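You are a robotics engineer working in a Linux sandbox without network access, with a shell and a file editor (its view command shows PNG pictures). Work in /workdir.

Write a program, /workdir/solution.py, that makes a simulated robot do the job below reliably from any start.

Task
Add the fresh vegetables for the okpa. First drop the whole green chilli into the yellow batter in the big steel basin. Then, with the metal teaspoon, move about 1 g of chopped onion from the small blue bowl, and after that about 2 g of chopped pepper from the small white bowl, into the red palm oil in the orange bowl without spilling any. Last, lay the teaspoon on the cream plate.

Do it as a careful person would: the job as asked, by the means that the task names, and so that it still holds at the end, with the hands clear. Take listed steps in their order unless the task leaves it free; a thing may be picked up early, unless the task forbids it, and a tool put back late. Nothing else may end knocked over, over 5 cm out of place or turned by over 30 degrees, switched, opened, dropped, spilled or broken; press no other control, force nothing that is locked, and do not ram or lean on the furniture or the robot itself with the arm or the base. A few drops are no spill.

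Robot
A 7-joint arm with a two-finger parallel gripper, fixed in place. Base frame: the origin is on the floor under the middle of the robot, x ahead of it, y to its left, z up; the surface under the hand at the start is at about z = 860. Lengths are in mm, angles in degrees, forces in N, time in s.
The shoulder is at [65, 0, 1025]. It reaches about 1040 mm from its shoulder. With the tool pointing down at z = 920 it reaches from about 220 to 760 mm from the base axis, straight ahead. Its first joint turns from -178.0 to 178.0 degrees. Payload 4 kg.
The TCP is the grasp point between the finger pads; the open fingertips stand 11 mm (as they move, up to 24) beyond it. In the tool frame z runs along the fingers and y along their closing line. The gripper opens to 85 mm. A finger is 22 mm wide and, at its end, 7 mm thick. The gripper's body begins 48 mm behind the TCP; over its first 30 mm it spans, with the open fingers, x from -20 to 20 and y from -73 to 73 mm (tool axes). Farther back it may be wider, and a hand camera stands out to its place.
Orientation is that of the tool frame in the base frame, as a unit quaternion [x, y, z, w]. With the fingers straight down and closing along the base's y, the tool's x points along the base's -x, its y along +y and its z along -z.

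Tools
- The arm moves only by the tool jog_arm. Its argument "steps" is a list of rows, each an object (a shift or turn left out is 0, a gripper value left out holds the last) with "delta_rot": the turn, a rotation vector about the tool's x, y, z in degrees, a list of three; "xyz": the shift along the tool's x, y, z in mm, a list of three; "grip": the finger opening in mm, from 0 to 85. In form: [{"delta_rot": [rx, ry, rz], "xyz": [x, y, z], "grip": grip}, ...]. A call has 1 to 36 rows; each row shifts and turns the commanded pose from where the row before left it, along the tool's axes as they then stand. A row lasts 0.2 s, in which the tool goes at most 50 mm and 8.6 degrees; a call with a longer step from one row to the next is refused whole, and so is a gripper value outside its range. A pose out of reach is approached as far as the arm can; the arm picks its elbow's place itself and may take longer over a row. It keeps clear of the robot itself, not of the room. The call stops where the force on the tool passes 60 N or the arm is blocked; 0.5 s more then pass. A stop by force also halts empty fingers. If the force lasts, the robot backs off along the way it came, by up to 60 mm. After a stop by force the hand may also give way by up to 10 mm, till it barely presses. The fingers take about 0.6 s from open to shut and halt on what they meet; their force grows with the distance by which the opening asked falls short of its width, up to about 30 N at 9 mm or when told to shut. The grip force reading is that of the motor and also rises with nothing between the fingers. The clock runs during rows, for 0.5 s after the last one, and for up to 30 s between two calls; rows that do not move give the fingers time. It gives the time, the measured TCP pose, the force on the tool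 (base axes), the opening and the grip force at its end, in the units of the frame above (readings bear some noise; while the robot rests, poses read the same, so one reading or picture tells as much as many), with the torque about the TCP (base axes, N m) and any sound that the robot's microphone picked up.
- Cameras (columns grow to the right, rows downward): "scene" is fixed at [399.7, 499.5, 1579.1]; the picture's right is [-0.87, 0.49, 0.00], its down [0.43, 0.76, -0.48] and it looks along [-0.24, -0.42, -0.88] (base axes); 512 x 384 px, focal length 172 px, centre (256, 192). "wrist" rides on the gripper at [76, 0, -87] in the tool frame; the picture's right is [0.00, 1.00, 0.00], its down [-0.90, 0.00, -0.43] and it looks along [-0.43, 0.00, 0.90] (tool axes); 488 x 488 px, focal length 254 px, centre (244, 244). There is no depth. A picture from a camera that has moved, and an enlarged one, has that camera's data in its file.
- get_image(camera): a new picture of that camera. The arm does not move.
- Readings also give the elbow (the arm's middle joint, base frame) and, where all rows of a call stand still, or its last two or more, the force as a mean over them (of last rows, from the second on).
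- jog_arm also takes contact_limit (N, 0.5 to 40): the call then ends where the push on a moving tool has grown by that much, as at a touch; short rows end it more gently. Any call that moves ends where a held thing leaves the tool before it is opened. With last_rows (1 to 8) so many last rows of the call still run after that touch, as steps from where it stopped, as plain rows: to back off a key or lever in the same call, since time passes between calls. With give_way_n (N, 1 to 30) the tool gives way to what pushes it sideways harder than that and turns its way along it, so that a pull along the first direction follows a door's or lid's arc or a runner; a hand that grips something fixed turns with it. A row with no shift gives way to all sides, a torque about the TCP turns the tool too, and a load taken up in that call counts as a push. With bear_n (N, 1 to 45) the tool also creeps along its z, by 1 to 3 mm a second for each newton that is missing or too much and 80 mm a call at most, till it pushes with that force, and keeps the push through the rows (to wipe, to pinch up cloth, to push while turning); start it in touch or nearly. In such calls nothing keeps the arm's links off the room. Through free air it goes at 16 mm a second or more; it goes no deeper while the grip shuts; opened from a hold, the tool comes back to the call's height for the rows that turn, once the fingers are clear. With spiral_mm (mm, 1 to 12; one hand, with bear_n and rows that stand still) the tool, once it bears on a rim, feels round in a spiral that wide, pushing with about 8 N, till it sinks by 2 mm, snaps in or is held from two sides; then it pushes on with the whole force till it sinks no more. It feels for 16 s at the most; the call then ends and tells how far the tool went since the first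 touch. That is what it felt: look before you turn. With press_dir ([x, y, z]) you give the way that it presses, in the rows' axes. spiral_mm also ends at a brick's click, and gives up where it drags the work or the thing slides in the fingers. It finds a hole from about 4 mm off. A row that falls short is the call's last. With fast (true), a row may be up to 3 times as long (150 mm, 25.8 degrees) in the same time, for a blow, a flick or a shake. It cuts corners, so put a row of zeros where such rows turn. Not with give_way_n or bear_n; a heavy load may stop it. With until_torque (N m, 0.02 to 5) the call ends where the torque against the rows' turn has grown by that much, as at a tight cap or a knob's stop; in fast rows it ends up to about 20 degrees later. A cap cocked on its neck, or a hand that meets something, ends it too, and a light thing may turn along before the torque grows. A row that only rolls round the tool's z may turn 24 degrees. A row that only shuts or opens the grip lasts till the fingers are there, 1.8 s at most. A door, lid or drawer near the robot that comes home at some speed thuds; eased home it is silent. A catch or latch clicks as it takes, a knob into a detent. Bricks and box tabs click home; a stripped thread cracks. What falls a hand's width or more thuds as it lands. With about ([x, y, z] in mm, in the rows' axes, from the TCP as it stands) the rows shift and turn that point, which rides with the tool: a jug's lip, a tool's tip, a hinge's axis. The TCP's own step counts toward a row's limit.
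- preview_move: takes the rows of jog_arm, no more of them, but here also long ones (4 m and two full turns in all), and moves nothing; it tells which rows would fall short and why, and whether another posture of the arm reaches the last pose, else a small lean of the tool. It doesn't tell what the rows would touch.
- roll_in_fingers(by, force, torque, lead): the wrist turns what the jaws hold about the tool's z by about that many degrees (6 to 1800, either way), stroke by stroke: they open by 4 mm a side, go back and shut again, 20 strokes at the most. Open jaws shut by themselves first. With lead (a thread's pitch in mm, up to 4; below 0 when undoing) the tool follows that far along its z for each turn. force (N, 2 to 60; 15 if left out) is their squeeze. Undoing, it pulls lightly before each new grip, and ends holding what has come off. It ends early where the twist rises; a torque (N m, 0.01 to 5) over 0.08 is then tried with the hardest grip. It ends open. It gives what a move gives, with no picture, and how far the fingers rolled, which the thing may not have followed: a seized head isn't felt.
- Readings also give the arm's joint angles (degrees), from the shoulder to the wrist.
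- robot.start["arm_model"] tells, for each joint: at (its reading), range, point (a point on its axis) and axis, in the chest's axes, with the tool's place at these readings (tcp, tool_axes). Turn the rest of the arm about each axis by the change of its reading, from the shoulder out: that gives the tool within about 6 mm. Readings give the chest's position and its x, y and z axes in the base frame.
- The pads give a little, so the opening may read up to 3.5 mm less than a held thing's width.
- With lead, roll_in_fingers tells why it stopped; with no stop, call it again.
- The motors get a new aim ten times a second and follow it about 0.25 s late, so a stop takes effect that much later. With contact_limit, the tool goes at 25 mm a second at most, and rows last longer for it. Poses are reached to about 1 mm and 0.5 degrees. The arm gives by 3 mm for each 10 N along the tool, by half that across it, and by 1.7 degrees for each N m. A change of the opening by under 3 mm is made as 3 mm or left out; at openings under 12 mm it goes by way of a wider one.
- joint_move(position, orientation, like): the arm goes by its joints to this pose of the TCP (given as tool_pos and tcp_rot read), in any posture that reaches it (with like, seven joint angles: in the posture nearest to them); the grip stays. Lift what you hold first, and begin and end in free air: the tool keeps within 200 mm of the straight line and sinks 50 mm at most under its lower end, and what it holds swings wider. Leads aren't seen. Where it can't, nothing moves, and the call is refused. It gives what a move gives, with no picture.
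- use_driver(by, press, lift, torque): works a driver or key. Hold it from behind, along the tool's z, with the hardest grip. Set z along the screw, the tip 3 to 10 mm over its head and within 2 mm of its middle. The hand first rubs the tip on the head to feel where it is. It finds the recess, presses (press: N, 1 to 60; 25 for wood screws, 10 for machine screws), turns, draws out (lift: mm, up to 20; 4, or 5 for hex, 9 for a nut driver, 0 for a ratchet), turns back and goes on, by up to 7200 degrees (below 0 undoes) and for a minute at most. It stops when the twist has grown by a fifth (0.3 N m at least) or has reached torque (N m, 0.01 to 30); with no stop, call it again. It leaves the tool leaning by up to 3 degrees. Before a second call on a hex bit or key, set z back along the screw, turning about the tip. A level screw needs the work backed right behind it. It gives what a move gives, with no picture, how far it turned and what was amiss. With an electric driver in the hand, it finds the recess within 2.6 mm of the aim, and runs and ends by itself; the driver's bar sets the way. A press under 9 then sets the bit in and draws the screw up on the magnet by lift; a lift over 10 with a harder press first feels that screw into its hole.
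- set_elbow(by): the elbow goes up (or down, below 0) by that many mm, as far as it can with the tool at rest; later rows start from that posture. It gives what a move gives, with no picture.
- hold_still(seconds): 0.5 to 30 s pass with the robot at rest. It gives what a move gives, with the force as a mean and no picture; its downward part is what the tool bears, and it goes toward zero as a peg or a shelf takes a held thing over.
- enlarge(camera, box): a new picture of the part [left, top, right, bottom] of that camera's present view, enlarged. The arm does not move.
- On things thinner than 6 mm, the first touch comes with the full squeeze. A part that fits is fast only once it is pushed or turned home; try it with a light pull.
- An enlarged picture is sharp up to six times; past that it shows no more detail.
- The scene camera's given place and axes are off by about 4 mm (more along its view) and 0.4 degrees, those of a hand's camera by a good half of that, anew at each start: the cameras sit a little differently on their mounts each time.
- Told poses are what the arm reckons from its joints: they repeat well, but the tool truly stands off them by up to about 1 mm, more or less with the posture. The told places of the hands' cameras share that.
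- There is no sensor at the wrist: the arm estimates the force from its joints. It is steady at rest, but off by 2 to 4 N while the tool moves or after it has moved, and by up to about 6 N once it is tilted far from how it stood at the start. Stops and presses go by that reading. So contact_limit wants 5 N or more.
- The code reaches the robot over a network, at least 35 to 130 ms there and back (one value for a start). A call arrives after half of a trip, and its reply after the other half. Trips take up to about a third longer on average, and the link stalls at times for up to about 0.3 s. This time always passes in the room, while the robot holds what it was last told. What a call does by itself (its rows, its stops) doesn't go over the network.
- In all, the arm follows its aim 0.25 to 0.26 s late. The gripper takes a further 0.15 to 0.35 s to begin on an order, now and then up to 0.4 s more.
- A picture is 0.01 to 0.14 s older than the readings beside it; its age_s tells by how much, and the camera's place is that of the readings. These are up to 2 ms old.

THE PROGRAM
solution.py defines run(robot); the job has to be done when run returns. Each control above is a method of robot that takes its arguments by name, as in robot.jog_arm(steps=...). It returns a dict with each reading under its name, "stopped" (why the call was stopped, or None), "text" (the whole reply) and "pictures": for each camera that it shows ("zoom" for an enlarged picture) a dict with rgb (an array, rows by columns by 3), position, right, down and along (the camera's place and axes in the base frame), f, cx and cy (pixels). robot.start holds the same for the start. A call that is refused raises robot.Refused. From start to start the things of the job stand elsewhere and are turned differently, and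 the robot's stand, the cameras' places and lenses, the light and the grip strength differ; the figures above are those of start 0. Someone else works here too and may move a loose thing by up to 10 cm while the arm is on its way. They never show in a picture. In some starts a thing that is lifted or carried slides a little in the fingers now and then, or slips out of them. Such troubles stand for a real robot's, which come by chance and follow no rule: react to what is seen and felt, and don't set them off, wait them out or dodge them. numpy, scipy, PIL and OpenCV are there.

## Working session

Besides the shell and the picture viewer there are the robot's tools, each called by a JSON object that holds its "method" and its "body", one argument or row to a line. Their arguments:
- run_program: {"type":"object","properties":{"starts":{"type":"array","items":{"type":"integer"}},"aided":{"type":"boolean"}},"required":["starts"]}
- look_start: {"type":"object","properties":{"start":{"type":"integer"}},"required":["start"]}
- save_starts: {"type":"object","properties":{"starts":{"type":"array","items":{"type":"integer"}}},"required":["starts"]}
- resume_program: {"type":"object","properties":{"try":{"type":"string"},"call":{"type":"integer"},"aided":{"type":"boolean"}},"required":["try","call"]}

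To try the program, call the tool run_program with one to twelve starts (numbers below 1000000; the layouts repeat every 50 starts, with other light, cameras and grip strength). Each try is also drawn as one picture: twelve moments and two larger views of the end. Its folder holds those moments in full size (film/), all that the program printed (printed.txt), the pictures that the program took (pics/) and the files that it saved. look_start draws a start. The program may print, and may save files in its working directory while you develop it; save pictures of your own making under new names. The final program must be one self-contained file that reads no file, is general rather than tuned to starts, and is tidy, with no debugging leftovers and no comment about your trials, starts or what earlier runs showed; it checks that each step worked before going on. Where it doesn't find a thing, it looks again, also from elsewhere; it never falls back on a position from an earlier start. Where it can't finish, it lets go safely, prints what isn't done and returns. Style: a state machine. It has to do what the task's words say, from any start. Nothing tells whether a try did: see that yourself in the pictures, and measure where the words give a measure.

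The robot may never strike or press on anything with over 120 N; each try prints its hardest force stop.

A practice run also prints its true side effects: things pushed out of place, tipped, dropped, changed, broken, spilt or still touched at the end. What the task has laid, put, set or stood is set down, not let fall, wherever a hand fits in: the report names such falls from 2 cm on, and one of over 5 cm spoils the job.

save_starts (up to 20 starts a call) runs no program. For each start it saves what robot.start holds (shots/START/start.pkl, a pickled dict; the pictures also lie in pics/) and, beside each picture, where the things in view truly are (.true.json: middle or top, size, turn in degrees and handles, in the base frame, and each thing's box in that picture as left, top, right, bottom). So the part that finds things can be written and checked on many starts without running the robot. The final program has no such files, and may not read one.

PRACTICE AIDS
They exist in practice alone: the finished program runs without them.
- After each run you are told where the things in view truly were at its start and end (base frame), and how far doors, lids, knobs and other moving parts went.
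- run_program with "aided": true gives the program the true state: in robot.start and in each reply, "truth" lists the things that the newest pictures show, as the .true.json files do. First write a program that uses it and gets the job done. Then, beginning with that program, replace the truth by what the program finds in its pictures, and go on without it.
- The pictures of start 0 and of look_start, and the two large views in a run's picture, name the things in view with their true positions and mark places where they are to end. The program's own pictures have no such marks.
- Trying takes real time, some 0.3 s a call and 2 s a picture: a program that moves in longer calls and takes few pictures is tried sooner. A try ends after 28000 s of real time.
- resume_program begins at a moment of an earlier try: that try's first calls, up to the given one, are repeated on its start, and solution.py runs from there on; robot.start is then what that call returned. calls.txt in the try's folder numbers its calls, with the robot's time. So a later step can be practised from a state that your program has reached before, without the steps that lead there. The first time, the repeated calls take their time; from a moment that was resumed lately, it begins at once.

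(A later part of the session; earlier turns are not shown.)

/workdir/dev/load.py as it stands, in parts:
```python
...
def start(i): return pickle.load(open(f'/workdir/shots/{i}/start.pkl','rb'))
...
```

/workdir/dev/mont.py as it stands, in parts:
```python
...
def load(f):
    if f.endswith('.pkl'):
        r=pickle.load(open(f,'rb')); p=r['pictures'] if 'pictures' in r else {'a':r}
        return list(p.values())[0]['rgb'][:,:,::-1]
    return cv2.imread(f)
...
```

```bash
cd /workdir; cat src/a_geometry.py src/b_things.py src/f_arm.py; cat dev/show.py; cat dev/trace.py dev/hooks.py dev/harness.py
```

```text
"""Adds the fresh vegetables for the okpa.

The chilli is dropped into the batter. Onion and then pepper are spooned into the palm oil in
small loads, each of which is measured by counting its pieces on the teaspoon. Last, the teaspoon
is laid on the plate. The state machine is the class Job. Lengths are in mm, angles in degrees.
"""

import base64
from collections import Counter, namedtuple
from contextlib import suppress
from enum import Enum

import cv2
import numpy as np
from numpy.lib.stride_tricks import sliding_window_view
from scipy.optimize import minimize
from scipy.spatial.transform import Rotation

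TABLE = 860.0
UP = np.array([0.0, 0.0, 1.0])
TCP = np.zeros(3)


# ---------------------------------------------------------------- geometry

def heading(yaw):
    """Level unit vector(s) at a yaw in degrees."""
    yaw = np.radians(yaw)
    return np.stack([np.cos(yaw), np.sin(yaw), np.zeros_like(yaw)], -1)


def bearing(vector):
    return np.degrees(np.arctan2(vector[..., 1], vector[..., 0]))


def wrap(angle):
    return (angle + 180) % 360 - 180


def ramp(x, low, high):
    return np.clip((x - low) / (high - low), 0, 1)


def above(place, height):
    """The point that lies height over the table at a place."""
    return np.array([place[0], place[1], TABLE + height])


def apart(a, b):
    return np.hypot(a[..., 0] - b[..., 0], a[..., 1] - b[..., 1])


def circle(radius, height, count):
    return radius * heading(np.arange(count) * 360 / count) + height * UP


def lattice(*axes):
    """Every combination of the values on the axes, one a row."""
    return np.stack(np.meshgrid(*axes, indexing="ij"), -1).reshape(-1, len(axes)).astype(float)


def turn(yaw, pitch=0.0, roll=0.0):
    angles = np.stack(np.broadcast_arrays(yaw, pitch, roll), -1)
    return Rotation.from_euler("ZYX", angles, degrees=True).as_matrix()


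class Pose(namedtuple("Pose", "p yaw lean roll")):
    """A tool pose. The camera's side faces yaw, and lean tips the fingers that way."""

    @property
    def axes(self):
        return turn(self.yaw, -self.lean, 180 + self.roll)

    def point(self, local):
        return self.p + self.axes @ local

    def raised(self, by):
        return self._replace(p=self.p + by * UP)

    def withdrawn(self, by):
        return self._replace(p=self.point((0, 0, -by)))


def placing(local, world, yaw, lean=0.0, roll=0.0):
    """The pose that brings a point of the tool's frame to a point of the room."""
    return Pose(world - Pose(TCP, yaw, lean, roll).point(local), yaw, lean, roll)


def tipped(local, world, yaw, lean, toward, angle):
    """As placing, with the fingers tipped by a further angle toward a bearing."""
    more = angle * heading(toward - yaw)
    return placing(local, world, yaw, lean + more[0], more[1])


def sweep(start, poses, pivot, mm, deg):
    """Places and axes of the tool in steps along the poses, the pivot going straight."""
    marks = [np.r_[pose.point(pivot), pose[1:]] for pose in (start, *poses)]
    steps = []
    for a, b in zip(marks, marks[1:]):
        yaw, lean, roll = abs(b - a)[3:]
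        shift, angle = np.linalg.norm((b - a)[:3]), np.hypot(yaw + roll, lean)
        travel = shift + np.radians(angle) * np.linalg.norm(pivot)
        count = int(max(shift / mm, angle / deg, travel / 48)) + 1
        steps.append(np.linspace(a, b, count + 1)[1:])
    steps = np.vstack(steps)
    axes = turn(steps[:, 3], -steps[:, 4], 180 + steps[:, 5])
    return steps[:, :3] - axes @ pivot, axes


# ---------------------------------------------------------------- the things

Tint = namedtuple("Tint", "hue spread saturation")
YELLOW, ORANGE, RED = Tint(47, 12, 0.5), Tint(38, 13, 0.45), Tint(2, 20, 0.4)
BLUE, PURPLE, GREEN = Tint(212, 22, 0.35), Tint(305, 45, 0.13), Tint(105, 35, 0.35)
PINK = Tint(315, 35, 0.25)
PALE = None

# wall: radius and height of the inner wall from floor to rim; fill: those of the contents.
Dish = namedtuple("Dish", "name wall wall_tint fill fill_tint")
SMALL_WALL = ((30, 3.5), (39.5, 10), (44, 16), (50.5, 30), (57, 49))
BASIN = Dish("steel basin", ((105, 3), (138, 92), (150, 100)), YELLOW, (110, 45), YELLOW)
BLUE_BOWL = Dish("blue bowl", SMALL_WALL, BLUE, (38, 15), PURPLE)
WHITE_BOWL = Dish("white bowl", SMALL_WALL, PALE, (38, 15), RED)
OIL_BOWL = Dish("orange bowl", ((28, 3), (62, 28), (93, 67)), ORANGE, (40, 15), RED)
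PLATE = Dish("cream plate", ((55, 3.5), (75, 22), (100, 38)), PALE, (55, 4), PALE)
DISHES = (BASIN, BLUE_BOWL, WHITE_BOWL, OIL_BOWL, PLATE)

Thing = Enum("Thing", "CHILLI SPOON")
CHILLI_HEIGHT = 7.0

# The teaspoon at rest: place along it, half width and height of its edge.
SPOON_EDGE = np.array([
    (-70, 0, 1.5), (-69, 2.8, 1.5), (-67.5, 3.9, 1.5), (-65, 4.6, 1.5), (-50, 4.3, 2.5),
    (-30, 3.75, 5.5), (-10, 2.85, 9), (10, 2.1, 12.5), (17, 2.05, 13.2), (21, 2.4, 13),
    (25.1, 3.4, 12.5), (26.1, 5.6, 12.3), (27.1, 7.25, 12.2), (29.2, 9.2, 12), (32.3, 11.15, 11.6),
    (35.3, 12.5, 11.2), (39.4, 13.75, 10.7), (43.5, 14.3, 10.2), (47.6, 14.35, 9.6),
    (51.7, 13.85, 9.1), (55.8, 12.7, 8.6), (59.8, 11.25, 8.1), (63.9, 9.3, 7.5), (67, 7.05, 7.2),
    (69, 5, 6.8), (70.1, 3.5, 6.6), (70.3, 0, 6.5)])
SPOON_TIP = np.array([70.3, 0, 6.5])
SPOON_HOLLOW = np.array([47.0, 0, 9])
SPOON_UNDERSIDE = np.array([(-70, 0), (-52, 0.5), (-30, 4), (17, 12), (25, 11), (33, 4), (47, 0),
                            (60, 2), (70, 5.5)])
SPOON_BALANCE = 8
# How it lies either way up: height, pitch and roll.
FACE_UP, FACE_DOWN = (0, 0, 0), (15, 4, 180)
SPOON_HANDLE = np.array([(-67.0, 0, 1), (-52, 0, 1.5), (-36, 0, 4), (10, 0, 11)])


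def spoon_outline(step):
    """Points round the spoon's edge, closest together at its ends, and the edge's way at each."""
    pieces = np.linalg.norm(np.diff(SPOON_EDGE, axis=0), axis=1)
    length = np.r_[0, np.cumsum(pieces * np.interp(SPOON_EDGE[1:, 0], (-65, -50, 17, 25, 67, 70),
                                                   (2, 0.3, 0.3, 1, 1, 1.5)))]
    at = np.arange(step / 3, length[-1], step)
    here, ahead = (np.stack([np.interp(at + d, length, column) for column in SPOON_EDGE.T], -1)
                   for d in (0, 0.3))
    way = (ahead - here) / np.linalg.norm(ahead - here, axis=1, keepdims=True)
    return np.vstack([here, here * (1, -1, 1)]), np.vstack([way, way * (1, -1, 1)])


def ground(points, dishes):
    """The height of what a falling spoon would come to rest on at each of the points."""
    return np.max([np.interp(apart(points, place), *np.vstack([dish.wall, np.add(
        dish.wall[-1], (3, 0))]).T, right=0) for dish, place in dishes.items()], 0)


def resting(places, yaw, dishes):
    """The height and the pitch at which the spoon would rest at each place, among the dishes."""
    span, pitches = np.arange(-69, 70, 3), np.arange(-42, 43, 3)
    floor = ground(places[:, None] + np.outer(span, heading(yaw)), dishes)
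    underside = [np.insert(SPOON_UNDERSIDE, 1, 0, 1) @ axes.T for axes in turn(0, pitches)]
    heights = np.array([(floor - np.interp(span, *line.T[::2], np.inf, np.inf)).max(1)
                        for line in underside])
    lowest = np.argmin(heights - SPOON_BALANCE * np.sin(np.radians(pitches))[:, None], 0)
    return heights[lowest, np.arange(len(places))], pitches[lowest]


# ---------------------------------------------------------------- the arm

class Trouble(Exception):
    """A step did not go as it should."""


class NoWay(Trouble):
    """The arm has no clear way to do a step."""


class Missing(Trouble):
    """A thing was sought from all sides and not found."""


FINGERTIP = np.array([0.0, 0, 24])
# Tall things stand only beyond this distance from the shoulder, and no higher than this.
NEAR_ZONE, TALL = 560, 262
ANYWHERE = object()
UPPER_ARM, FOREARM, WRIST_TO_TCP = 420.8, 314.4, 309.4

# Balls (x, y, z, radius in the tool's frame) that cover fingers, gripper, camera and wrist.
HAND = np.array(
    [(x, y, 17, 7) for x in (-5, 5) for y in (-6, 6)]
    + [(0, side * y, z, r) for side in (-1, 1)
       for y, z, r in ((8, 0, 13), (18, -22, 18), (35, -50, 22), (42, -75, 24))]
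    + [(0, 0, -70, 30), (0, 0, -110, 45), (-52, 0, -105, 22), (82, 0, -100, 25),
       (55, 0, -125, 15), (65, 28, -165, 25), (65, -28, -165, 25), (0, 0, -170, 48),
       (0, 0, -240, 48), (0, 0, -310, 55)], float)


class Arm:
    """Moves the tool through poses and takes pictures. Yaw is kept unwrapped, like joint 7."""

    def __init__(self, robot):
        self.robot = robot
        start = robot.start
        self.shoulder = np.array(start["arm_model"]["point"][0]) * (1, 1, 0) \
            + start["chest position"]
        self.lens = start["pictures"]["wrist"]
        self.opening = start["grip_width"]
        self.read(start, self.azimuth(np.array(start["tool_pos"])) + start["joint angles"][6])
        self.mount = fit_mount(self.lens, self.pose)

    def read(self, reply, yaw_near):
        yaw, pitch, roll = Rotation.from_quat(reply["tcp_rot"]).as_euler("ZYX", degrees=True)
        self.pose = Pose(np.array(reply["tool_pos"], float), yaw_near + wrap(yaw - yaw_near),
                         -pitch, wrap(roll - 180))
        self.width = reply["grip_width"]
        self.wound = abs(reply["joint angles"][2]) > 40

    @property
    def holding(self):
        return self.width > self.opening + 1.2

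    def azimuth(self, place):
        return bearing(place - self.shoulder)

    def radius(self, place):
        return apart(place, self.shoulder)

    def yaw_at(self, place, yaw):
        """The yaw unwrapped so that joint 7 can give it at a place."""
        return self.azimuth(place) + wrap(yaw - self.azimuth(place))

    def rows(self, places, axes):
        """The rows of jog_arm that lead from here through the given places and axes."""
        places, axes = np.vstack([self.pose.p, places]), np.vstack([[self.pose.axes], axes])
        shifts = np.einsum("nji,nj->ni", axes[:-1], np.diff(places, axis=0))
        turns = Rotation.from_matrix(axes[:-1].transpose(0, 2, 1) @ axes[1:]).as_rotvec(True)
        return [{"xyz": s.tolist(), "delta_rot": t.tolist()} for s, t in zip(shifts, turns)]

    def reaches(self, poses):
        rows = self.rows([pose.p for pose in poses], [pose.axes for pose in poses])
        try:
            return "would fall short" not in self.robot.preview_move(steps=rows[:36])
        except self.robot.Refused:
            return True

    def move(self, *poses, pivot=TCP, mm=40, deg=8, **limits):
        places, axes = sweep(self.pose, poses, pivot, mm, deg)
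        yaws = np.unwrap(np.r_[self.pose.yaw, bearing(axes[:, :, 0])], period=360)
        for part in np.array_split(np.arange(len(places)), -(-len(places) // 36)):
            reply = self.robot.jog_arm(steps=self.rows(places[part], axes[part]), **limits)
            self.read(reply, (yaws[part[0]] + yaws[part[-1] + 1]) / 2)
            if reply["stopped"]:
                raise Trouble(reply["stopped"])
            if np.linalg.norm(self.pose.p - places[part[-1]]) > 12:
                raise NoWay("the arm fell short of its aim")

    def lower(self, pose):
        """Go gently down to the pose, or as far as the first touch."""
        places, axes = sweep(self.pose, [pose], TCP, 5, 4)
        self.read(self.robot.jog_arm(steps=self.rows(places, axes), contact_limit=10), pose.yaw)

    def rest(self):
        self.read(self.robot.hold_still(seconds=1), self.pose.yaw)

    def grip(self, opening):
        self.opening = opening
        self.read(self.robot.jog_arm(steps=[{"grip": opening}] * 2), self.pose.yaw)

    def straighten(self):
        """Bring the elbow upright, from where every joint has room both ways."""
        azimuth = self.azimuth(self.pose.p)
        twist = np.clip(self.pose.yaw - azimuth, -90, 90)
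        place = above(self.shoulder + 400 * heading(azimuth), max(self.pose.p[2] - TABLE, 220))
        goal = Pose(place, azimuth + twist, 10, 0)
        with suppress(NoWay):
            self.move(goal, mm=30)
        with suppress(self.robot.Refused):
            reply = self.robot.joint_move(
                position=place.tolist(),
                orientation=Rotation.from_matrix(goal.axes).as_quat().tolist(),
                like=[float(x) for x in (azimuth, 10, 0, 90, 0, 70, twist)])
            self.read(reply, goal.yaw)
            if reply["stopped"]:
                raise Trouble(reply["stopped"])

    def way_to(self, goal):
        """Poses that lead to the goal on an arc round the shoulder, within the near zone."""
        a, b = (np.r_[self.azimuth(pose.p), self.radius(pose.p), pose.p[2], pose[1:]]
                for pose in (self.pose, goal))
        swing = abs(b[0] - a[0])
        marks = np.linspace(a, b, int(max(swing / 8, abs(b[3] - a[3]) / 45)) + 2)[1:]
        if swing > 12:
            marks[:-1, 1] = np.minimum(marks[:-1, 1], NEAR_ZONE)
        return [Pose(self.shoulder * (1, 1, 0) + radius * heading(azimuth) + z * UP, *angles)
                for azimuth, radius, z, *angles in marks]

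    def reach_margin(self, places, axes):
        """Roughly how many degrees the joints have to spare along a path."""
        wrist = places - WRIST_TO_TCP * axes[:, :, 2] - self.shoulder
        span = np.linalg.norm(wrist, axis=1, keepdims=True)
        out = wrist / span
        up = UP - out * out[:, 2:]
        up /= np.linalg.norm(up, axis=1, keepdims=True)
        foot = (span ** 2 + UPPER_ARM ** 2 - FOREARM ** 2) / (2 * span)
        forearm = wrist - out * foot - up * np.sqrt(np.maximum(UPPER_ARM ** 2 - foot ** 2, 0))
        elbow = (span[:, 0] ** 2 - UPPER_ARM ** 2 - FOREARM ** 2) / (2 * UPPER_ARM * FOREARM)
        bend = (forearm * axes[:, :, 2]).sum(1) / np.linalg.norm(forearm, axis=1)
        elbow, bend = np.degrees(np.arccos(np.clip([elbow, bend], -1, 1)))
        return np.min([(730 - span[:, 0]) / 2, 145 - elbow, 117 - bend,
                       (apart(wrist, TCP) - 120) / 12])

    def look(self, at=None, half=40):
        """A wrist picture, enlarged to half mm round a point if one is given."""
        if at is None:
            reply = self.robot.get_image(camera="wrist")
            return View(reply["pictures"]["wrist"], self.pose, self.mount)
        local = self.mount.axes @ ((at - self.pose.p) @ self.pose.axes - self.mount.place)
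        size = np.array(self.lens["rgb"].shape[1::-1])
        half = int(np.clip(half * self.lens["f"] / local[2], 42, size.min() // 2))
        middle = (self.lens["cx"], self.lens["cy"]) + self.lens["f"] * local[:2] / local[2]
        u, v = (int(x) for x in np.clip(middle, half, size - half))
        reply = self.robot.enlarge(camera="wrist", box=[u - half, v - half, u + half, v + half])
        return View(reply["pictures"]["zoom"], self.pose, self.mount)

    def look_from_room(self):
        return View(self.robot.get_image(camera="scene")["pictures"]["scene"])


class Planner:
    """Picks, among ways of doing a step, one that the arm reaches and that touches nothing."""

    def __init__(self, arm):
        self.arm = arm
        self.dishes = {}
        self.carry(None)

    def carry(self, hold):
        """Reckon with a spoon in the hand, or with none."""
        self.hold, self.balls = hold, HAND
        if hold is not None:
            self.balls = np.vstack([HAND, [(*hold.point(at), 4) for at in SPOON_HANDLE]])

    def gap(self, places, axes, target=None):
        """The least room that the hand has along a path, in mm. It has to keep from the table,
        from the dishes, and from the tall things that may stand behind its target."""
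        centres = places[:, None] + np.einsum("nij,kj->nki", axes, self.balls[:, :3])
        height, size = centres[..., 2] - TABLE, self.balls[:, 3]
        gaps = [(height - size - 45)[:, self.balls[:, 2] < -90].min()]
        outermost = self.arm.radius(centres) + size
        if target is ANYWHERE:
            short_of_them = NEAR_ZONE + 0.3 * height - outermost
            gaps.append(np.maximum(height - size - TALL, short_of_them).min())
        elif target is not None:
            gaps.append((self.arm.radius(target) + 130 + 0.4 * height - outermost).min())
        for dish, place in self.dishes.items():
            section = np.stack([apart(centres, place), height], -1)
            wall = np.array(dish.wall, float)
            for a, b in zip(wall, wall[1:]):
                along = np.clip((section - a) @ (b - a) / ((b - a) @ (b - a)), 0, 1)
                off = np.linalg.norm(section - a - along[..., None] * (b - a), axis=-1)
                gaps.append((off - size).min())
        return min(gaps)

    def choose(self, options, target=None, pivot=TCP):
        """The best of the (cost, poses) options, the way to the first pose included."""
        arm, queue = self.arm, [(cost, False, k) for k, (cost, _) in enumerate(options)]
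        while queue:
            queue.sort(reverse=True)
            cost, weighed, k = queue.pop()
            poses = options[k][1]
            way = arm.way_to(poses[0])
            if weighed:
                if arm.reaches(way + poses[1:]):
                    return poses
                continue
            work, way = sweep(poses[0], poses, pivot, 8, 4), sweep(arm.pose, way, TCP, 25, 8)
            reach, gap = arm.reach_margin(*work), self.gap(*work, target)
            if min(reach, gap) > 0:
                cost += (max(5 - reach, 0) + max(8 - gap, 0)
                         + max(2 - arm.reach_margin(*way), 0) + max(10 - self.gap(*way), 0))
                queue.append((cost, True, k))
        raise NoWay("no clear way was found")

    def go(self, pose, mm=40):
        self.arm.move(*self.arm.way_to(pose), mm=mm)

    def face(self, place, yaws=None, distance=410, toward=None):
        """Bring the wrist camera to that distance from a place: as nearly over it as it goes,
        or else looking aslant toward a bearing."""
        arm = self.arm
        azimuth = arm.azimuth(place)
        place = place - max(arm.radius(place) - 760, 0) * heading(azimuth)
        twist = arm.pose.yaw - arm.azimuth(arm.pose.p)
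        lean, angles = 12, (-24, -12, 0, 8, 16, 24, 32, 40)
        if self.hold is not None:
            lean, angles = self.hold.lean + 12, (0, 8)
        toward, angles = (azimuth, angles) if toward is None else (toward, (35,))
        if yaws is None:
            yaws = azimuth + np.arange(-150, 151, 30)
        sight = np.array([-0.21, 0, 0.98])
        options = [(abs(yaw - azimuth - twist) / 60 + abs(angle) / 8 + 40 * (1 - part),
                    [tipped(CAMERA + part * distance * sight, place, yaw, lean, toward, angle)])
                   for yaw in yaws for angle in angles for part in (1, 0.9, 0.8, 0.7)]
        self.go(self.choose(options, ANYWHERE)[0])
exec(open('/workdir/dev/load.py').read())
# usage: show.py SIZE COLS run:n,n,n ...
T=[]; size=int(sys.argv[1])
for a in sys.argv[3:]:
    run,ns=a.split(':'); run='runs/'+run
    vs=sorted(int(g.split('/v')[-1][:-4]) for g in glob.glob(run+'/v*.pkl'))
    pngs=[f for f in sorted(glob.glob(run+'/pics/*.png'),key=lambda f:int(f.split('/')[-1].split('_')[0]))][-len(vs):]
    F=dict(zip(vs,pngs))
    for n in map(int,ns.split(',')):
        im=cv2.imread(F[n])
        if 'wrist' in F[n]: im=im[0:340,74:414]
        im=cv2.resize(im,(size,size),interpolation=cv2.INTER_AREA); cv2.putText(im,str(n),(2,14),0,.5,(0,255,255),1); T.append(im)
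sheet(T,int(sys.argv[2]))
_Job=Job
def _wrapfn(name,fmt):
    f=globals()[name]
    def g(*a,**k):
        r=f(*a,**k); log('    '+name,fmt(r,a)); return r
    globals()[name]=g
def _holdfmt(r,a):
    h,q=r; t=SPY.truth.get('teaspoon'); pose=a[0].pose; o=pose.point(h.point(np.array([0,0,7.])))
    ax=pose.axes@h.axes
    return '#%d %s q%.2f depth %.0f | err %s pitch %.0f/%s'%(SPY.n,np.round(h.values).astype(int),q,h.pinch[2],t and np.round((o-t['centre'])@pose.axes).astype(int),np.degrees(np.arcsin(-ax[2,0])),t and t['tilt'])
_wrapfn('fit_hold',_holdfmt)
_dit=Finder.dish_is_there
def _dit2(s,dish,view):
    p,q=fit_rim(view,dish,s.planner.dishes[dish]); t=SPY.truth.get(dish.name)
    log('    rim',dish.name,'%.2f'%q,t and np.round(p-t['centre'],1)[:2]); return _dit(s,dish,view)
Finder.dish_is_there=_dit2
for _s in State:
    _n=_s.name.lower()
    if hasattr(Job,_n):
        def _mk(n,f):
            def g(s):
                log(n.upper(),'load',s.load,list(s.added.values())); SPY.tag=n; return f(s)
            return g
        setattr(Job,_n,_mk(_n,getattr(Job,_n)))
def run(robot):
    global SPY
    SPY=_Spy(robot); np.set_printoptions(suppress=True); j=Job(SPY); _pk.dump(tuple(j.arm.mount),open('mount.pkl','wb')); j.run()
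_wrapfn('fit_spoon',lambda r,a:'r%.0f q%.2f'%r[2:]+(' err %s tilt %s'%(np.round(r[0]-SPY.truth['teaspoon']['centre'],1),SPY.truth['teaspoon']['tilt']) if 'teaspoon' in SPY.truth else ''))
_wrapfn('find_propped_spoon',lambda r,a:'%s q%.2f'%(None if r[0] is None else r[0].round(),r[1])+(' true %s %s %s'%tuple(SPY.truth['teaspoon'][k] for k in ('centre','yaw','tilt')) if 'teaspoon' in SPY.truth else ''))

_pos=Job.pieces_on_spoon
def _pos2(s):
    r=_pos(s); log('    pieces #%d'%SPY.n,np.round(r,2),s.planner.hold.values.round(2).tolist()); return r
Job.pieces_on_spoon=_pos2
_steer=Job.steer
def _steer2(s,dish,way,**k):
    if k=={'mm':14}: log('    stroke',round(way[0][0]-2),round(s.yaw))
    return _steer(s,dish,way,**k)
Job.steer=_steer2


# ================= dev hooks
import pickle as _pk, time as _time
_LOG=open('log.txt','w')
def log(*a): print(*a,file=_LOG,flush=True)
class _Spy:
    def __init__(s,robot):
        s._r=robot; s.start=robot.start; s.Refused=robot.Refused; s.n=0; s.truth={}; s.last=robot.start; s.tag=''; s._t(robot.start)
    def _t(s,r):
        for t in r.get('truth') or []: s.truth[t['name']]=t
    def jog_arm(s,**k):
        r=s._r.jog_arm(**k); s.n+=1; s.last=r
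        y,p,ro=Rotation.from_quat(r['tcp_rot']).as_euler('ZYX',degrees=True)
        log('  #%d t%.1f rows %d'%(s.n,r['t'],len(k['steps'])),np.round(r['tool_pos']).astype(int),'%d %d %d'%(y,-p,wrap(ro-180)),'F',np.round(r['contact_force']).astype(int),'w',r['grip_width'],'j',np.round(r['joint angles']).astype(int)[[0,1,2,6]],r['stopped'] or '',[x for x in r if 'reach' in x or 'sound' in x or 'heard' in x] or '')
        return r
    def joint_move(s,**k):
        r=s._r.joint_move(**k); s.n+=1; s.last=r; log('  #%d joint_move t%.1f'%(s.n,r['t']),np.round(r['joint angles']).astype(int),r['stopped']); return r
    def hold_still(s,**k):
        r=s._r.hold_still(**k); s.n+=1; s.last=r; return r
    def preview_move(s,**k):
        r=s._r.preview_move(**k); s.n+=1
        if 'would fall short' in r: log('  #%d preview short'%s.n)
        return r
    def _pic(s,r):
        s.n+=1; s._t(r); pic=dict(list(r['pictures'].values())[0]); pic.pop('rgb')
        _pk.dump(dict(pic=pic,truth=r.get('truth'),p=s.last['tool_pos'],q=s.last['tcp_rot'],tag=s.tag),open('v%03d.pkl'%s.n,'wb'))
        log('  #%d picture'%s.n); return r
    def get_image(s,**k): return s._pic(s._r.get_image(**k))
    def enlarge(s,**k): return s._pic(s._r.enlarge(**k))
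    def __getattr__(s,n): return getattr(s._r,n)
import glob as _g
def make_job(robot,START,RUN,CALL,YAW,hold):
    global SPY
    SPY=_Spy(robot); np.set_printoptions(suppress=True,linewidth=150)
    j=Job.__new__(Job); a=j.arm=Arm.__new__(Arm); a.robot=SPY; a.opening=0; st=_pk.load(open('/workdir/shots/%d/start.pkl'%START,'rb'))
    a.shoulder=np.array(st["arm_model"]["point"][0])*(1,1,0)+st["chest position"]; a.lens=st["pictures"]["wrist"]; a.mount=Mount(*_pk.load(open('/workdir/runs/'+RUN+'/mount.pkl','rb'))); a.read(robot.start,YAW)
    _A=globals()['Arm']; globals()['Arm']=lambda r:a; Job.__init__(j,SPY); globals()['Arm']=_A
    T={}
    for n in range(1,CALL+1):
        try: d=_pk.load(open('/workdir/runs/%s/v%03d.pkl'%(RUN,n),'rb'))
        except OSError: continue
        for t in d['truth'] or []: T[t['name']]=t
    for d in DISHES: j.planner.dishes[d]=above(T[d.name]['centre'],0)
    j.chilli_added=True; j.held=Thing.SPOON; j.hold_clear=True; j.planner.carry(Hold(hold)); j.source=BLUE_BOWL; j.yaw=YAW
    return j
```

```bash
cd /workdir; python dev/show.py 488 3 124_start40:27,32,44,49,62,67; ls -la dev/m.png; cat runs/124_start40/pics/032_wrist.json
```

```text
-rw-r--r-- 1 agent agent 1398388 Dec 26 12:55 dev/m.png
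{"position": [554.5, 642.3, 1013.4], "right": [0.0425, -0.9013, -0.4312], "down": [-0.9808, -0.1199, 0.1539], "along": [-0.1903, 0.4164, -0.889], "f": 253.6, "cx": 244.0, "cy": 244.0, "age_s": 0.084}Traceback (most recent call last):
  File "/workdir/dev/show.py", line 10, in <module>
    im=cv2.imread(F[n])
                  ~^^^
KeyError: 27
```

```bash
cd /workdir; python - <<'E'
import cv2,numpy as np
fs=['027_zoom','032_wrist','044_zoom','049_wrist','062_zoom','067_wrist']
T=[cv2.resize(cv2.imread(f'runs/124_start40/pics/{f}.png'),(488,488)) for f in fs]
cv2.imwrite('dev/m.png',np.vstack([np.hstack(T[0::2]),np.hstack(T[1::2])]))
E
ls runs/124_start40; ls runs/124_start40/film; ls shots | head -60 | tr '\n' ' '; cat shots/40/pics/*scene*.true.json | python -c "
import json,sys
d=json.load(sys.stdin)
for t in (d if isinstance(d,list) else d['things']): print({k:v for k,v in t.items() if k!='box'})"
```

```text
calls.txt
film
film.png
pics
printed.txt
solution.py
00_0s.png
01_8s.png
02_45s.png
03_60s.png
04_78s.png
05_90s.png
06_109s.png
07_122s.png
08_144s.png
09_162s.png
10_191s.png
11_210s.png
0 1 10 11 12 13 14 15 16 17 18 19 2 20 21 22 23 24 25 26 27 28 29 3 30 31 32 33 34 4 5 57 6 7 8 9 cat: 'shots/40/pics/*scene*.true.json': No such file or directory
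Traceback (most recent call last):
  File "<string>", line 3, in <module>
    d=json.load(sys.stdin)
json.decoder.JSONDecodeError: Expecting value: line 1 column 1 (char 0)
```

View /workdir/dev/m.png

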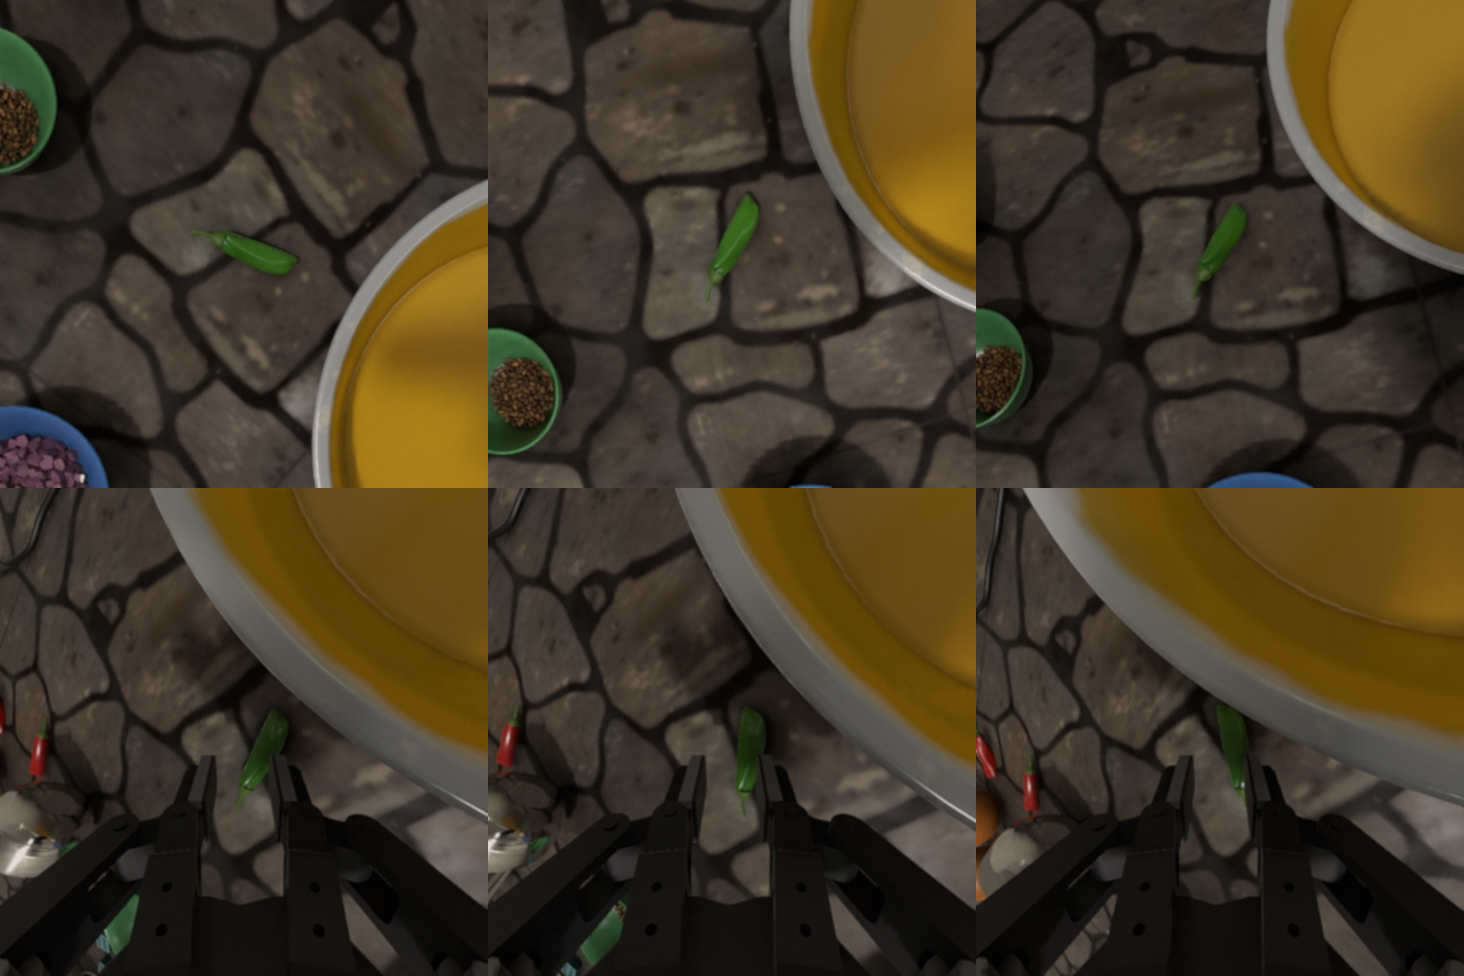

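```bash
cd /workdir; ls shots/0 shots/0/pics; python - <<'E'
import json,glob,numpy as np,pickle
for s in range(35):
    T={}
    for f in glob.glob(f'shots/{s}/pics/*.true.json'):
        d=json.load(open(f)); d=d if isinstance(d,list) else d.get('things')
        for t in d: T[t['name']]=t
    st=pickle.load(open(f'shots/{s}/start.pkl','rb'))
    sh=np.array(st["arm_model"]["point"][0])*(1,1,0)+st["chest position"]
    c=[t for n,t in T.items() if 'green chilli' in n]
    if not c: print(s,list(T)); continue
    c=c[0]; d=np.array(c['centre'])-sh; az=np.degrees(np.arctan2(d[1],d[0]))
    print(s,round(np.hypot(*d[:2])),round((c['yaw']-az+90)%180-90),c['size'],c['centre'])
E
sed -n 230,400p src/h_job.py
```

```text
shots/0:
pics
start.pkl

shots/0/pics:
000_scene.json
000_scene.png
000_scene.true.json
000_wrist.json
000_wrist.png
000_wrist.true.json
0 ['chilli pepper', 'steel basin', 'teaspoon', 'blue bowl', 'orange bowl', 'white bowl', 'cream plate', 'wooden stirring stick']
1 ['chilli pepper', 'steel basin', 'teaspoon', 'blue bowl', 'orange bowl', 'white bowl', 'cream plate']
2 ['chilli pepper', 'steel basin', 'teaspoon', 'blue bowl', 'orange bowl', 'white bowl', 'cream plate']
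3 ['chilli pepper', 'steel basin', 'teaspoon', 'blue bowl', 'orange bowl', 'white bowl', 'cream plate']
4 ['chilli pepper', 'steel basin', 'teaspoon', 'blue bowl', 'orange bowl', 'white bowl', 'cream plate']
5 ['chilli pepper', 'steel basin', 'teaspoon', 'blue bowl', 'orange bowl', 'white bowl', 'cream plate']
6 ['chilli pepper', 'steel basin', 'teaspoon', 'blue bowl', 'orange bowl', 'white bowl', 'cream plate']
7 ['chilli pepper', 'steel basin', 'teaspoon', 'blue bowl', 'orange bowl', 'white bowl', 'cream plate']
8 ['chilli pepper', 'steel basin', 'teaspoon', 'blue bowl', 'orange bowl', 'white bowl', 'cream plate']
9 ['chilli pepper', 'steel basin', 'teaspoon', 'blue bowl', 'orange bowl', 'white bowl', 'cream plate']
10 ['chilli pepper', 'steel basin', 'teaspoon', 'blue bowl', 'orange bowl', 'white bowl', 'cream plate']
11 ['chilli pepper', 'steel basin', 'teaspoon', 'blue bowl', 'orange bowl', 'white bowl', 'cream plate']
12 ['chilli pepper', 'steel basin', 'teaspoon', 'blue bowl', 'orange bowl', 'white bowl', 'cream plate']
13 ['chilli pepper', 'steel basin', 'teaspoon', 'blue bowl', 'orange bowl', 'white bowl', 'cream plate']
14 ['chilli pepper', 'steel basin', 'teaspoon', 'blue bowl', 'orange bowl', 'white bowl', 'cream plate', 'wooden stirring stick']
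15 ['chilli pepper', 'steel basin', 'teaspoon', 'blue bowl', 'orange bowl', 'white bowl', 'cream plate']
16 ['chilli pepper', 'steel basin', 'teaspoon', 'blue bowl', 'orange bowl', 'white bowl', 'cream plate']
17 ['chilli pepper', 'steel basin', 'teaspoon', 'blue bowl', 'orange bowl', 'white bowl', 'cream plate', 'wooden stirring stick']
18 ['chilli pepper', 'steel basin', 'teaspoon', 'blue bowl', 'orange bowl', 'white bowl', 'cream plate', 'wooden stirring stick']
19 ['chilli pepper', 'steel basin', 'teaspoon', 'blue bowl', 'orange bowl', 'white bowl', 'cream plate']
20 ['chilli pepper', 'steel basin', 'teaspoon', 'blue bowl', 'orange bowl', 'white bowl', 'cream plate']
21 ['steel basin', 'teaspoon', 'blue bowl', 'orange bowl', 'white bowl', 'cream plate']
22 ['chilli pepper', 'steel basin', 'teaspoon', 'blue bowl', 'orange bowl', 'white bowl', 'cream plate', 'wooden stirring stick']
23 ['chilli pepper', 'steel basin', 'teaspoon', 'blue bowl', 'orange bowl', 'white bowl', 'cream plate']
24 ['chilli pepper', 'steel basin', 'teaspoon', 'blue bowl', 'orange bowl', 'white bowl', 'cream plate']
25 ['chilli pepper', 'steel basin', 'teaspoon', 'blue bowl', 'orange bowl', 'white bowl', 'cream plate']
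26 ['chilli pepper', 'steel basin', 'teaspoon', 'blue bowl', 'orange bowl', 'white bowl', 'cream plate']
27 ['chilli pepper', 'steel basin', 'teaspoon', 'blue bowl', 'orange bowl', 'white bowl', 'cream plate', 'wooden stirring stick']
28 ['chilli pepper', 'steel basin', 'teaspoon', 'blue bowl', 'orange bowl', 'white bowl', 'cream plate']
29 ['chilli pepper', 'steel basin', 'teaspoon', 'blue bowl', 'orange bowl', 'white bowl', 'cream plate']
30 ['chilli pepper', 'steel basin', 'teaspoon', 'blue bowl', 'orange bowl', 'white bowl', 'cream plate', 'wooden stirring stick', 'small green bowl', 'okpa tin']
31 ['chilli pepper', 'steel basin', 'teaspoon', 'blue bowl', 'orange bowl', 'white bowl', 'cream plate']
32 ['chilli pepper', 'steel basin', 'teaspoon', 'blue bowl', 'orange bowl', 'white bowl', 'cream plate']
33 ['chilli pepper', 'steel basin', 'teaspoon', 'blue bowl', 'orange bowl', 'white bowl', 'cream plate', 'wooden stirring stick']
34 ['chilli pepper', 'steel basin', 'teaspoon', 'blue bowl', 'orange bowl', 'white bowl', 'cream plate']
        self.held = Thing.SPOON
        self.planner.carry(Hold([hollow[0], 0, hollow[2], arm.pose.lean + pitch, 0, 0]))

    def lift_spoon(self):
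        self.arm.move(self.arm.pose.raised(120), mm=20)
        self.follow_spoon(self.arm.look())
        return self.due()

    def nudge_spoon(self):
        """Press the handle flat, for a spoon that is taken askew turns in the fingers, and slide
        the spoon from any dish that is in the hand's way."""
        arm = self.arm
        place, yaw = self.finder.lies[Thing.SPOON]
        shift = self.way_into_the_open(place, yaw, 8)
        options = []
        for along, skew, lean, part in lattice((-64, -52, -42, -25, -5, 15, 45, 58),
                                               range(-180, 180, 30), (6, -6, 24, -24, 36, -36),
                                               (1, 0.5)):
            height = max(np.interp(along, SPOON_EDGE[:, 0], SPOON_EDGE[:, 2]) - 2.2, 1.5)
            spot = above(place + along * heading(yaw), height - 3 * (along > 30))
            edge = FINGERTIP - (0.3 * lean, 0, 0)
            down = placing(edge, spot, arm.yaw_at(place, yaw + skew), lean)
            slid = down._replace(p=down.p + part * shift)
            cost = (abs(along + 52) / 5 + abs(lean) / 3 + abs(skew) / 45 + 20 * (1 - part)
                    + abs(down.yaw - arm.pose.yaw) / 90)
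            options.append((cost, [down.withdrawn(130), down.withdrawn(14), down, slid,
                                   slid.withdrawn(14), slid.withdrawn(130)]))
        over, near, down, slid, *away = self.planner.choose(options)
        arm.grip(0)
        self.planner.go(over)
        arm.move(near)
        arm.lower(down)
        if shift.any():
            arm.move(slid, mm=6)
        self.finder.lies[Thing.SPOON] = place + slid.p - down.p, yaw
        arm.move(*away, mm=25)
        return State.PICK_SPOON

    def turn_spoon(self):
        """Roll a spoon that lies face down over on the table: take its handle with the hand
        tilted to one side, and let go with the hand tilted to the other."""
        arm = self.arm
        place, yaw = self.finder.lies[Thing.SPOON]
        handle, options = above(place - 52 * heading(yaw), 17), []
        for end, side, first, last in lattice((0, 180), (-1, 1), (38, 44), (20, 30)):
            take, leave = (placing(PINCH, handle, arm.yaw_at(place, yaw + end), 0, side * tilt)
                           for tilt in (first, -last))
            before, after = take.withdrawn(35), leave.withdrawn(35)
            options.append((end / 90 - (first + last) / 4, [
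                before.raised(110), before, take, take.raised(6), leave.raised(6), leave, after,
                after.raised(110)]))
        over, before, take, *rolling, after, away = self.planner.choose(options, place, PINCH)
        arm.grip(15)
        self.planner.go(over)
        arm.move(before)
        arm.move(take, contact_limit=15)
        arm.grip(0)
        arm.move(*rolling, pivot=PINCH, deg=5)
        arm.grip(15)
        arm.move(after, away, mm=20)
        return State.PICK_SPOON

    def way_into_the_open(self, place, yaw, spare):
        """The least shift that brings the lying spoon from under the rims and gives the hand
        room beside its handle. A shift toward the robot, where the table ends, counts more."""
        span = np.arange(-80, 81, 8)
        shifts = lattice(span, span, [0])
        points = (place + shifts)[:, None] + np.outer((GRASP_ALONG, -65, 25, 65), heading(yaw))
        lack = sum(np.maximum(rim + spare + np.array([0.9 * top, 8, 8, 8]) - apart(points, at), 0)
                   for dish, at in self.planner.dishes.items() for rim, top in dish.wall[-1:])
        inward = np.maximum(self.arm.radius(place) - self.arm.radius(place + shifts), 0)
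        return shifts[np.argmin(4 * lack.sum(1) + np.linalg.norm(shifts, axis=1) + inward)]

    def follow_spoon(self, view):
        """Note how the spoon sits in the fingers, where it may have slid."""
        if not self.arm.holding:
            raise Trouble("the teaspoon has left the fingers")
        hold, quality = fit_hold(view, self.planner.hold, 9)
        if quality < CLEAR_HOLD + 0.1:
            hold, quality = fit_hold(view, self.planner.hold, 27)
        self.hold_clear = quality > CLEAR_HOLD and abs(hold.roll) < 8.5 and self.arm.width > 4
        if quality > CLEAR_HOLD - 0.1:
            self.planner.carry(hold)

    def spoon_poses(self, place, way, yaw, tilt=0):
        """The poses that lead the spoon's tip along a way that is reckoned from a place."""
        hold = self.planner.hold
        return [placing(hold.tip, above(place + along * heading(yaw), height), yaw,
                        hold.lean - pitch, tilt + sum(roll)) for along, height, pitch, *roll in way]

    def steer(self, dish, way, **pace):
        poses = self.spoon_poses(self.planner.dishes[dish], way, self.yaw, self.tilt)
        self.arm.move(*poses, pivot=self.planner.hold.tip, **pace)

    def approach(self, dish, ways):
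        """Choose a yaw and one of the (cost, way) pairs that ways gives for it, and go along its
        first two marks. Gives the rest of the way, or None if dish or spoon are not as planned.
        A far dish is reached with the hand tilted outward."""
        arm, planner = self.arm, self.planner
        place, tip = planner.dishes[dish], planner.hold.tip
        azimuth, options, choices = arm.azimuth(place), [], []
        tilts = (0, 8, 16, 24) if arm.radius(place) > 590 else (0,)
        for yaw, tilt in lattice(azimuth + np.arange(-160, 161, 10), tilts):
            for cost, way in ways(yaw):
                choices.append((way, yaw, tilt * np.sign(azimuth - yaw)))
                options.append((cost + tilt / 3 + abs(yaw - arm.pose.yaw) / 200,
                                self.spoon_poses(place, *choices[-1])))
        poses = planner.choose(options, place, tip)
        way, self.yaw, self.tilt = choices[[option[1] is poses for option in options].index(True)]
        planner.go(poses[0], 30)
        arm.move(poses[1], pivot=tip, mm=15, deg=5)
        view = arm.look()
        self.follow_spoon(view)
        there = self.finder.dish_is_there(dish, view)
        if there and apart(planner.dishes[dish], place) < 10 \
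                and np.linalg.norm(planner.hold.tip - tip) < 7:
            return way[2:]
        self.steer(dish, way[:1], mm=15, deg=5)
        if not there:
            self.finder.seek_dish(dish)
        return None

    # ---- the portions

    @property
    def wanted(self):
        """How many pieces of the present portion are still to go."""
        portion = self.portions[0]
        return portion.grams / portion.piece_grams - self.added[portion.source]

    @property
    def slack(self):
        return self.portions[0].slack + 0.1 * max(len(self.tracks) - 14, 0)

    def strokes(self, yaw):
        """The stroke toward a yaw, with its cost. A heap does not stay on the spoon, so the
        stroke is short, and begins further from the wall only where its track is dug out."""
        dug = sum(np.exp(-(wrap(yaw - track) / 18) ** 2) for track in self.tracks)
        start = max(28 - min(self.wanted, 3) * (1.5 + 3.2 * dug), -8)
        pitch = np.interp(start + 4, STROKE[:6, 0], STROKE[:6, 2])
        yield 3 * dug, [(10, 110, 0), (10, 75, 0), (start - 8, 58, pitch + 12),
                        (start - 8, 24, pitch + 10), (start + 2, 6, pitch + 4),
                        *STROKE[STROKE[:, 0] > min(start + 4, 24)], *SETTLE]

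    def scoop(self):
        self.source = self.portions[0].source
        way = self.approach(self.source, self.strokes)
        if way and self.due() is State.SCOOP:
            self.steer(self.source, way[:2])
            self.tracks.append(self.yaw)
            self.load = None
            self.steer(self.source, way[2:-len(SETTLE)], mm=14)
        return self.due()

    def pieces_on_spoon(self):
        """How many loose pieces are on the spoon, and how many of them on its front."""
        arm = self.arm
        self.follow_spoon(arm.look())
        hold = self.planner.hold
        view = arm.look(arm.pose.point(hold.point(SPOON_HOLLOW + (4, 0, 0))), 38)
        return np.subtract(self.counter.count(view, hold), self.stuck)

    def count(self):
        """Count the load as it was scooped, and again when it has slid to the spoon's back. It
        is carried only if it is not too much, the counts agree and no piece hangs on the tip."""
        scooped, _ = self.pieces_on_spoon()
        self.steer(self.source, SETTLE, mm=15, deg=5)
        settled, hanging = self.pieces_on_spoon()
        self.load = round((scooped + 3 * settled) / 4) if settled > 0.5 else 0
        self.load_fits = (self.hold_clear and abs(scooped - settled) < 1.4 and hanging < 0.3
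                          and self.load < min(self.wanted + self.slack, MOST_PIECES))
```

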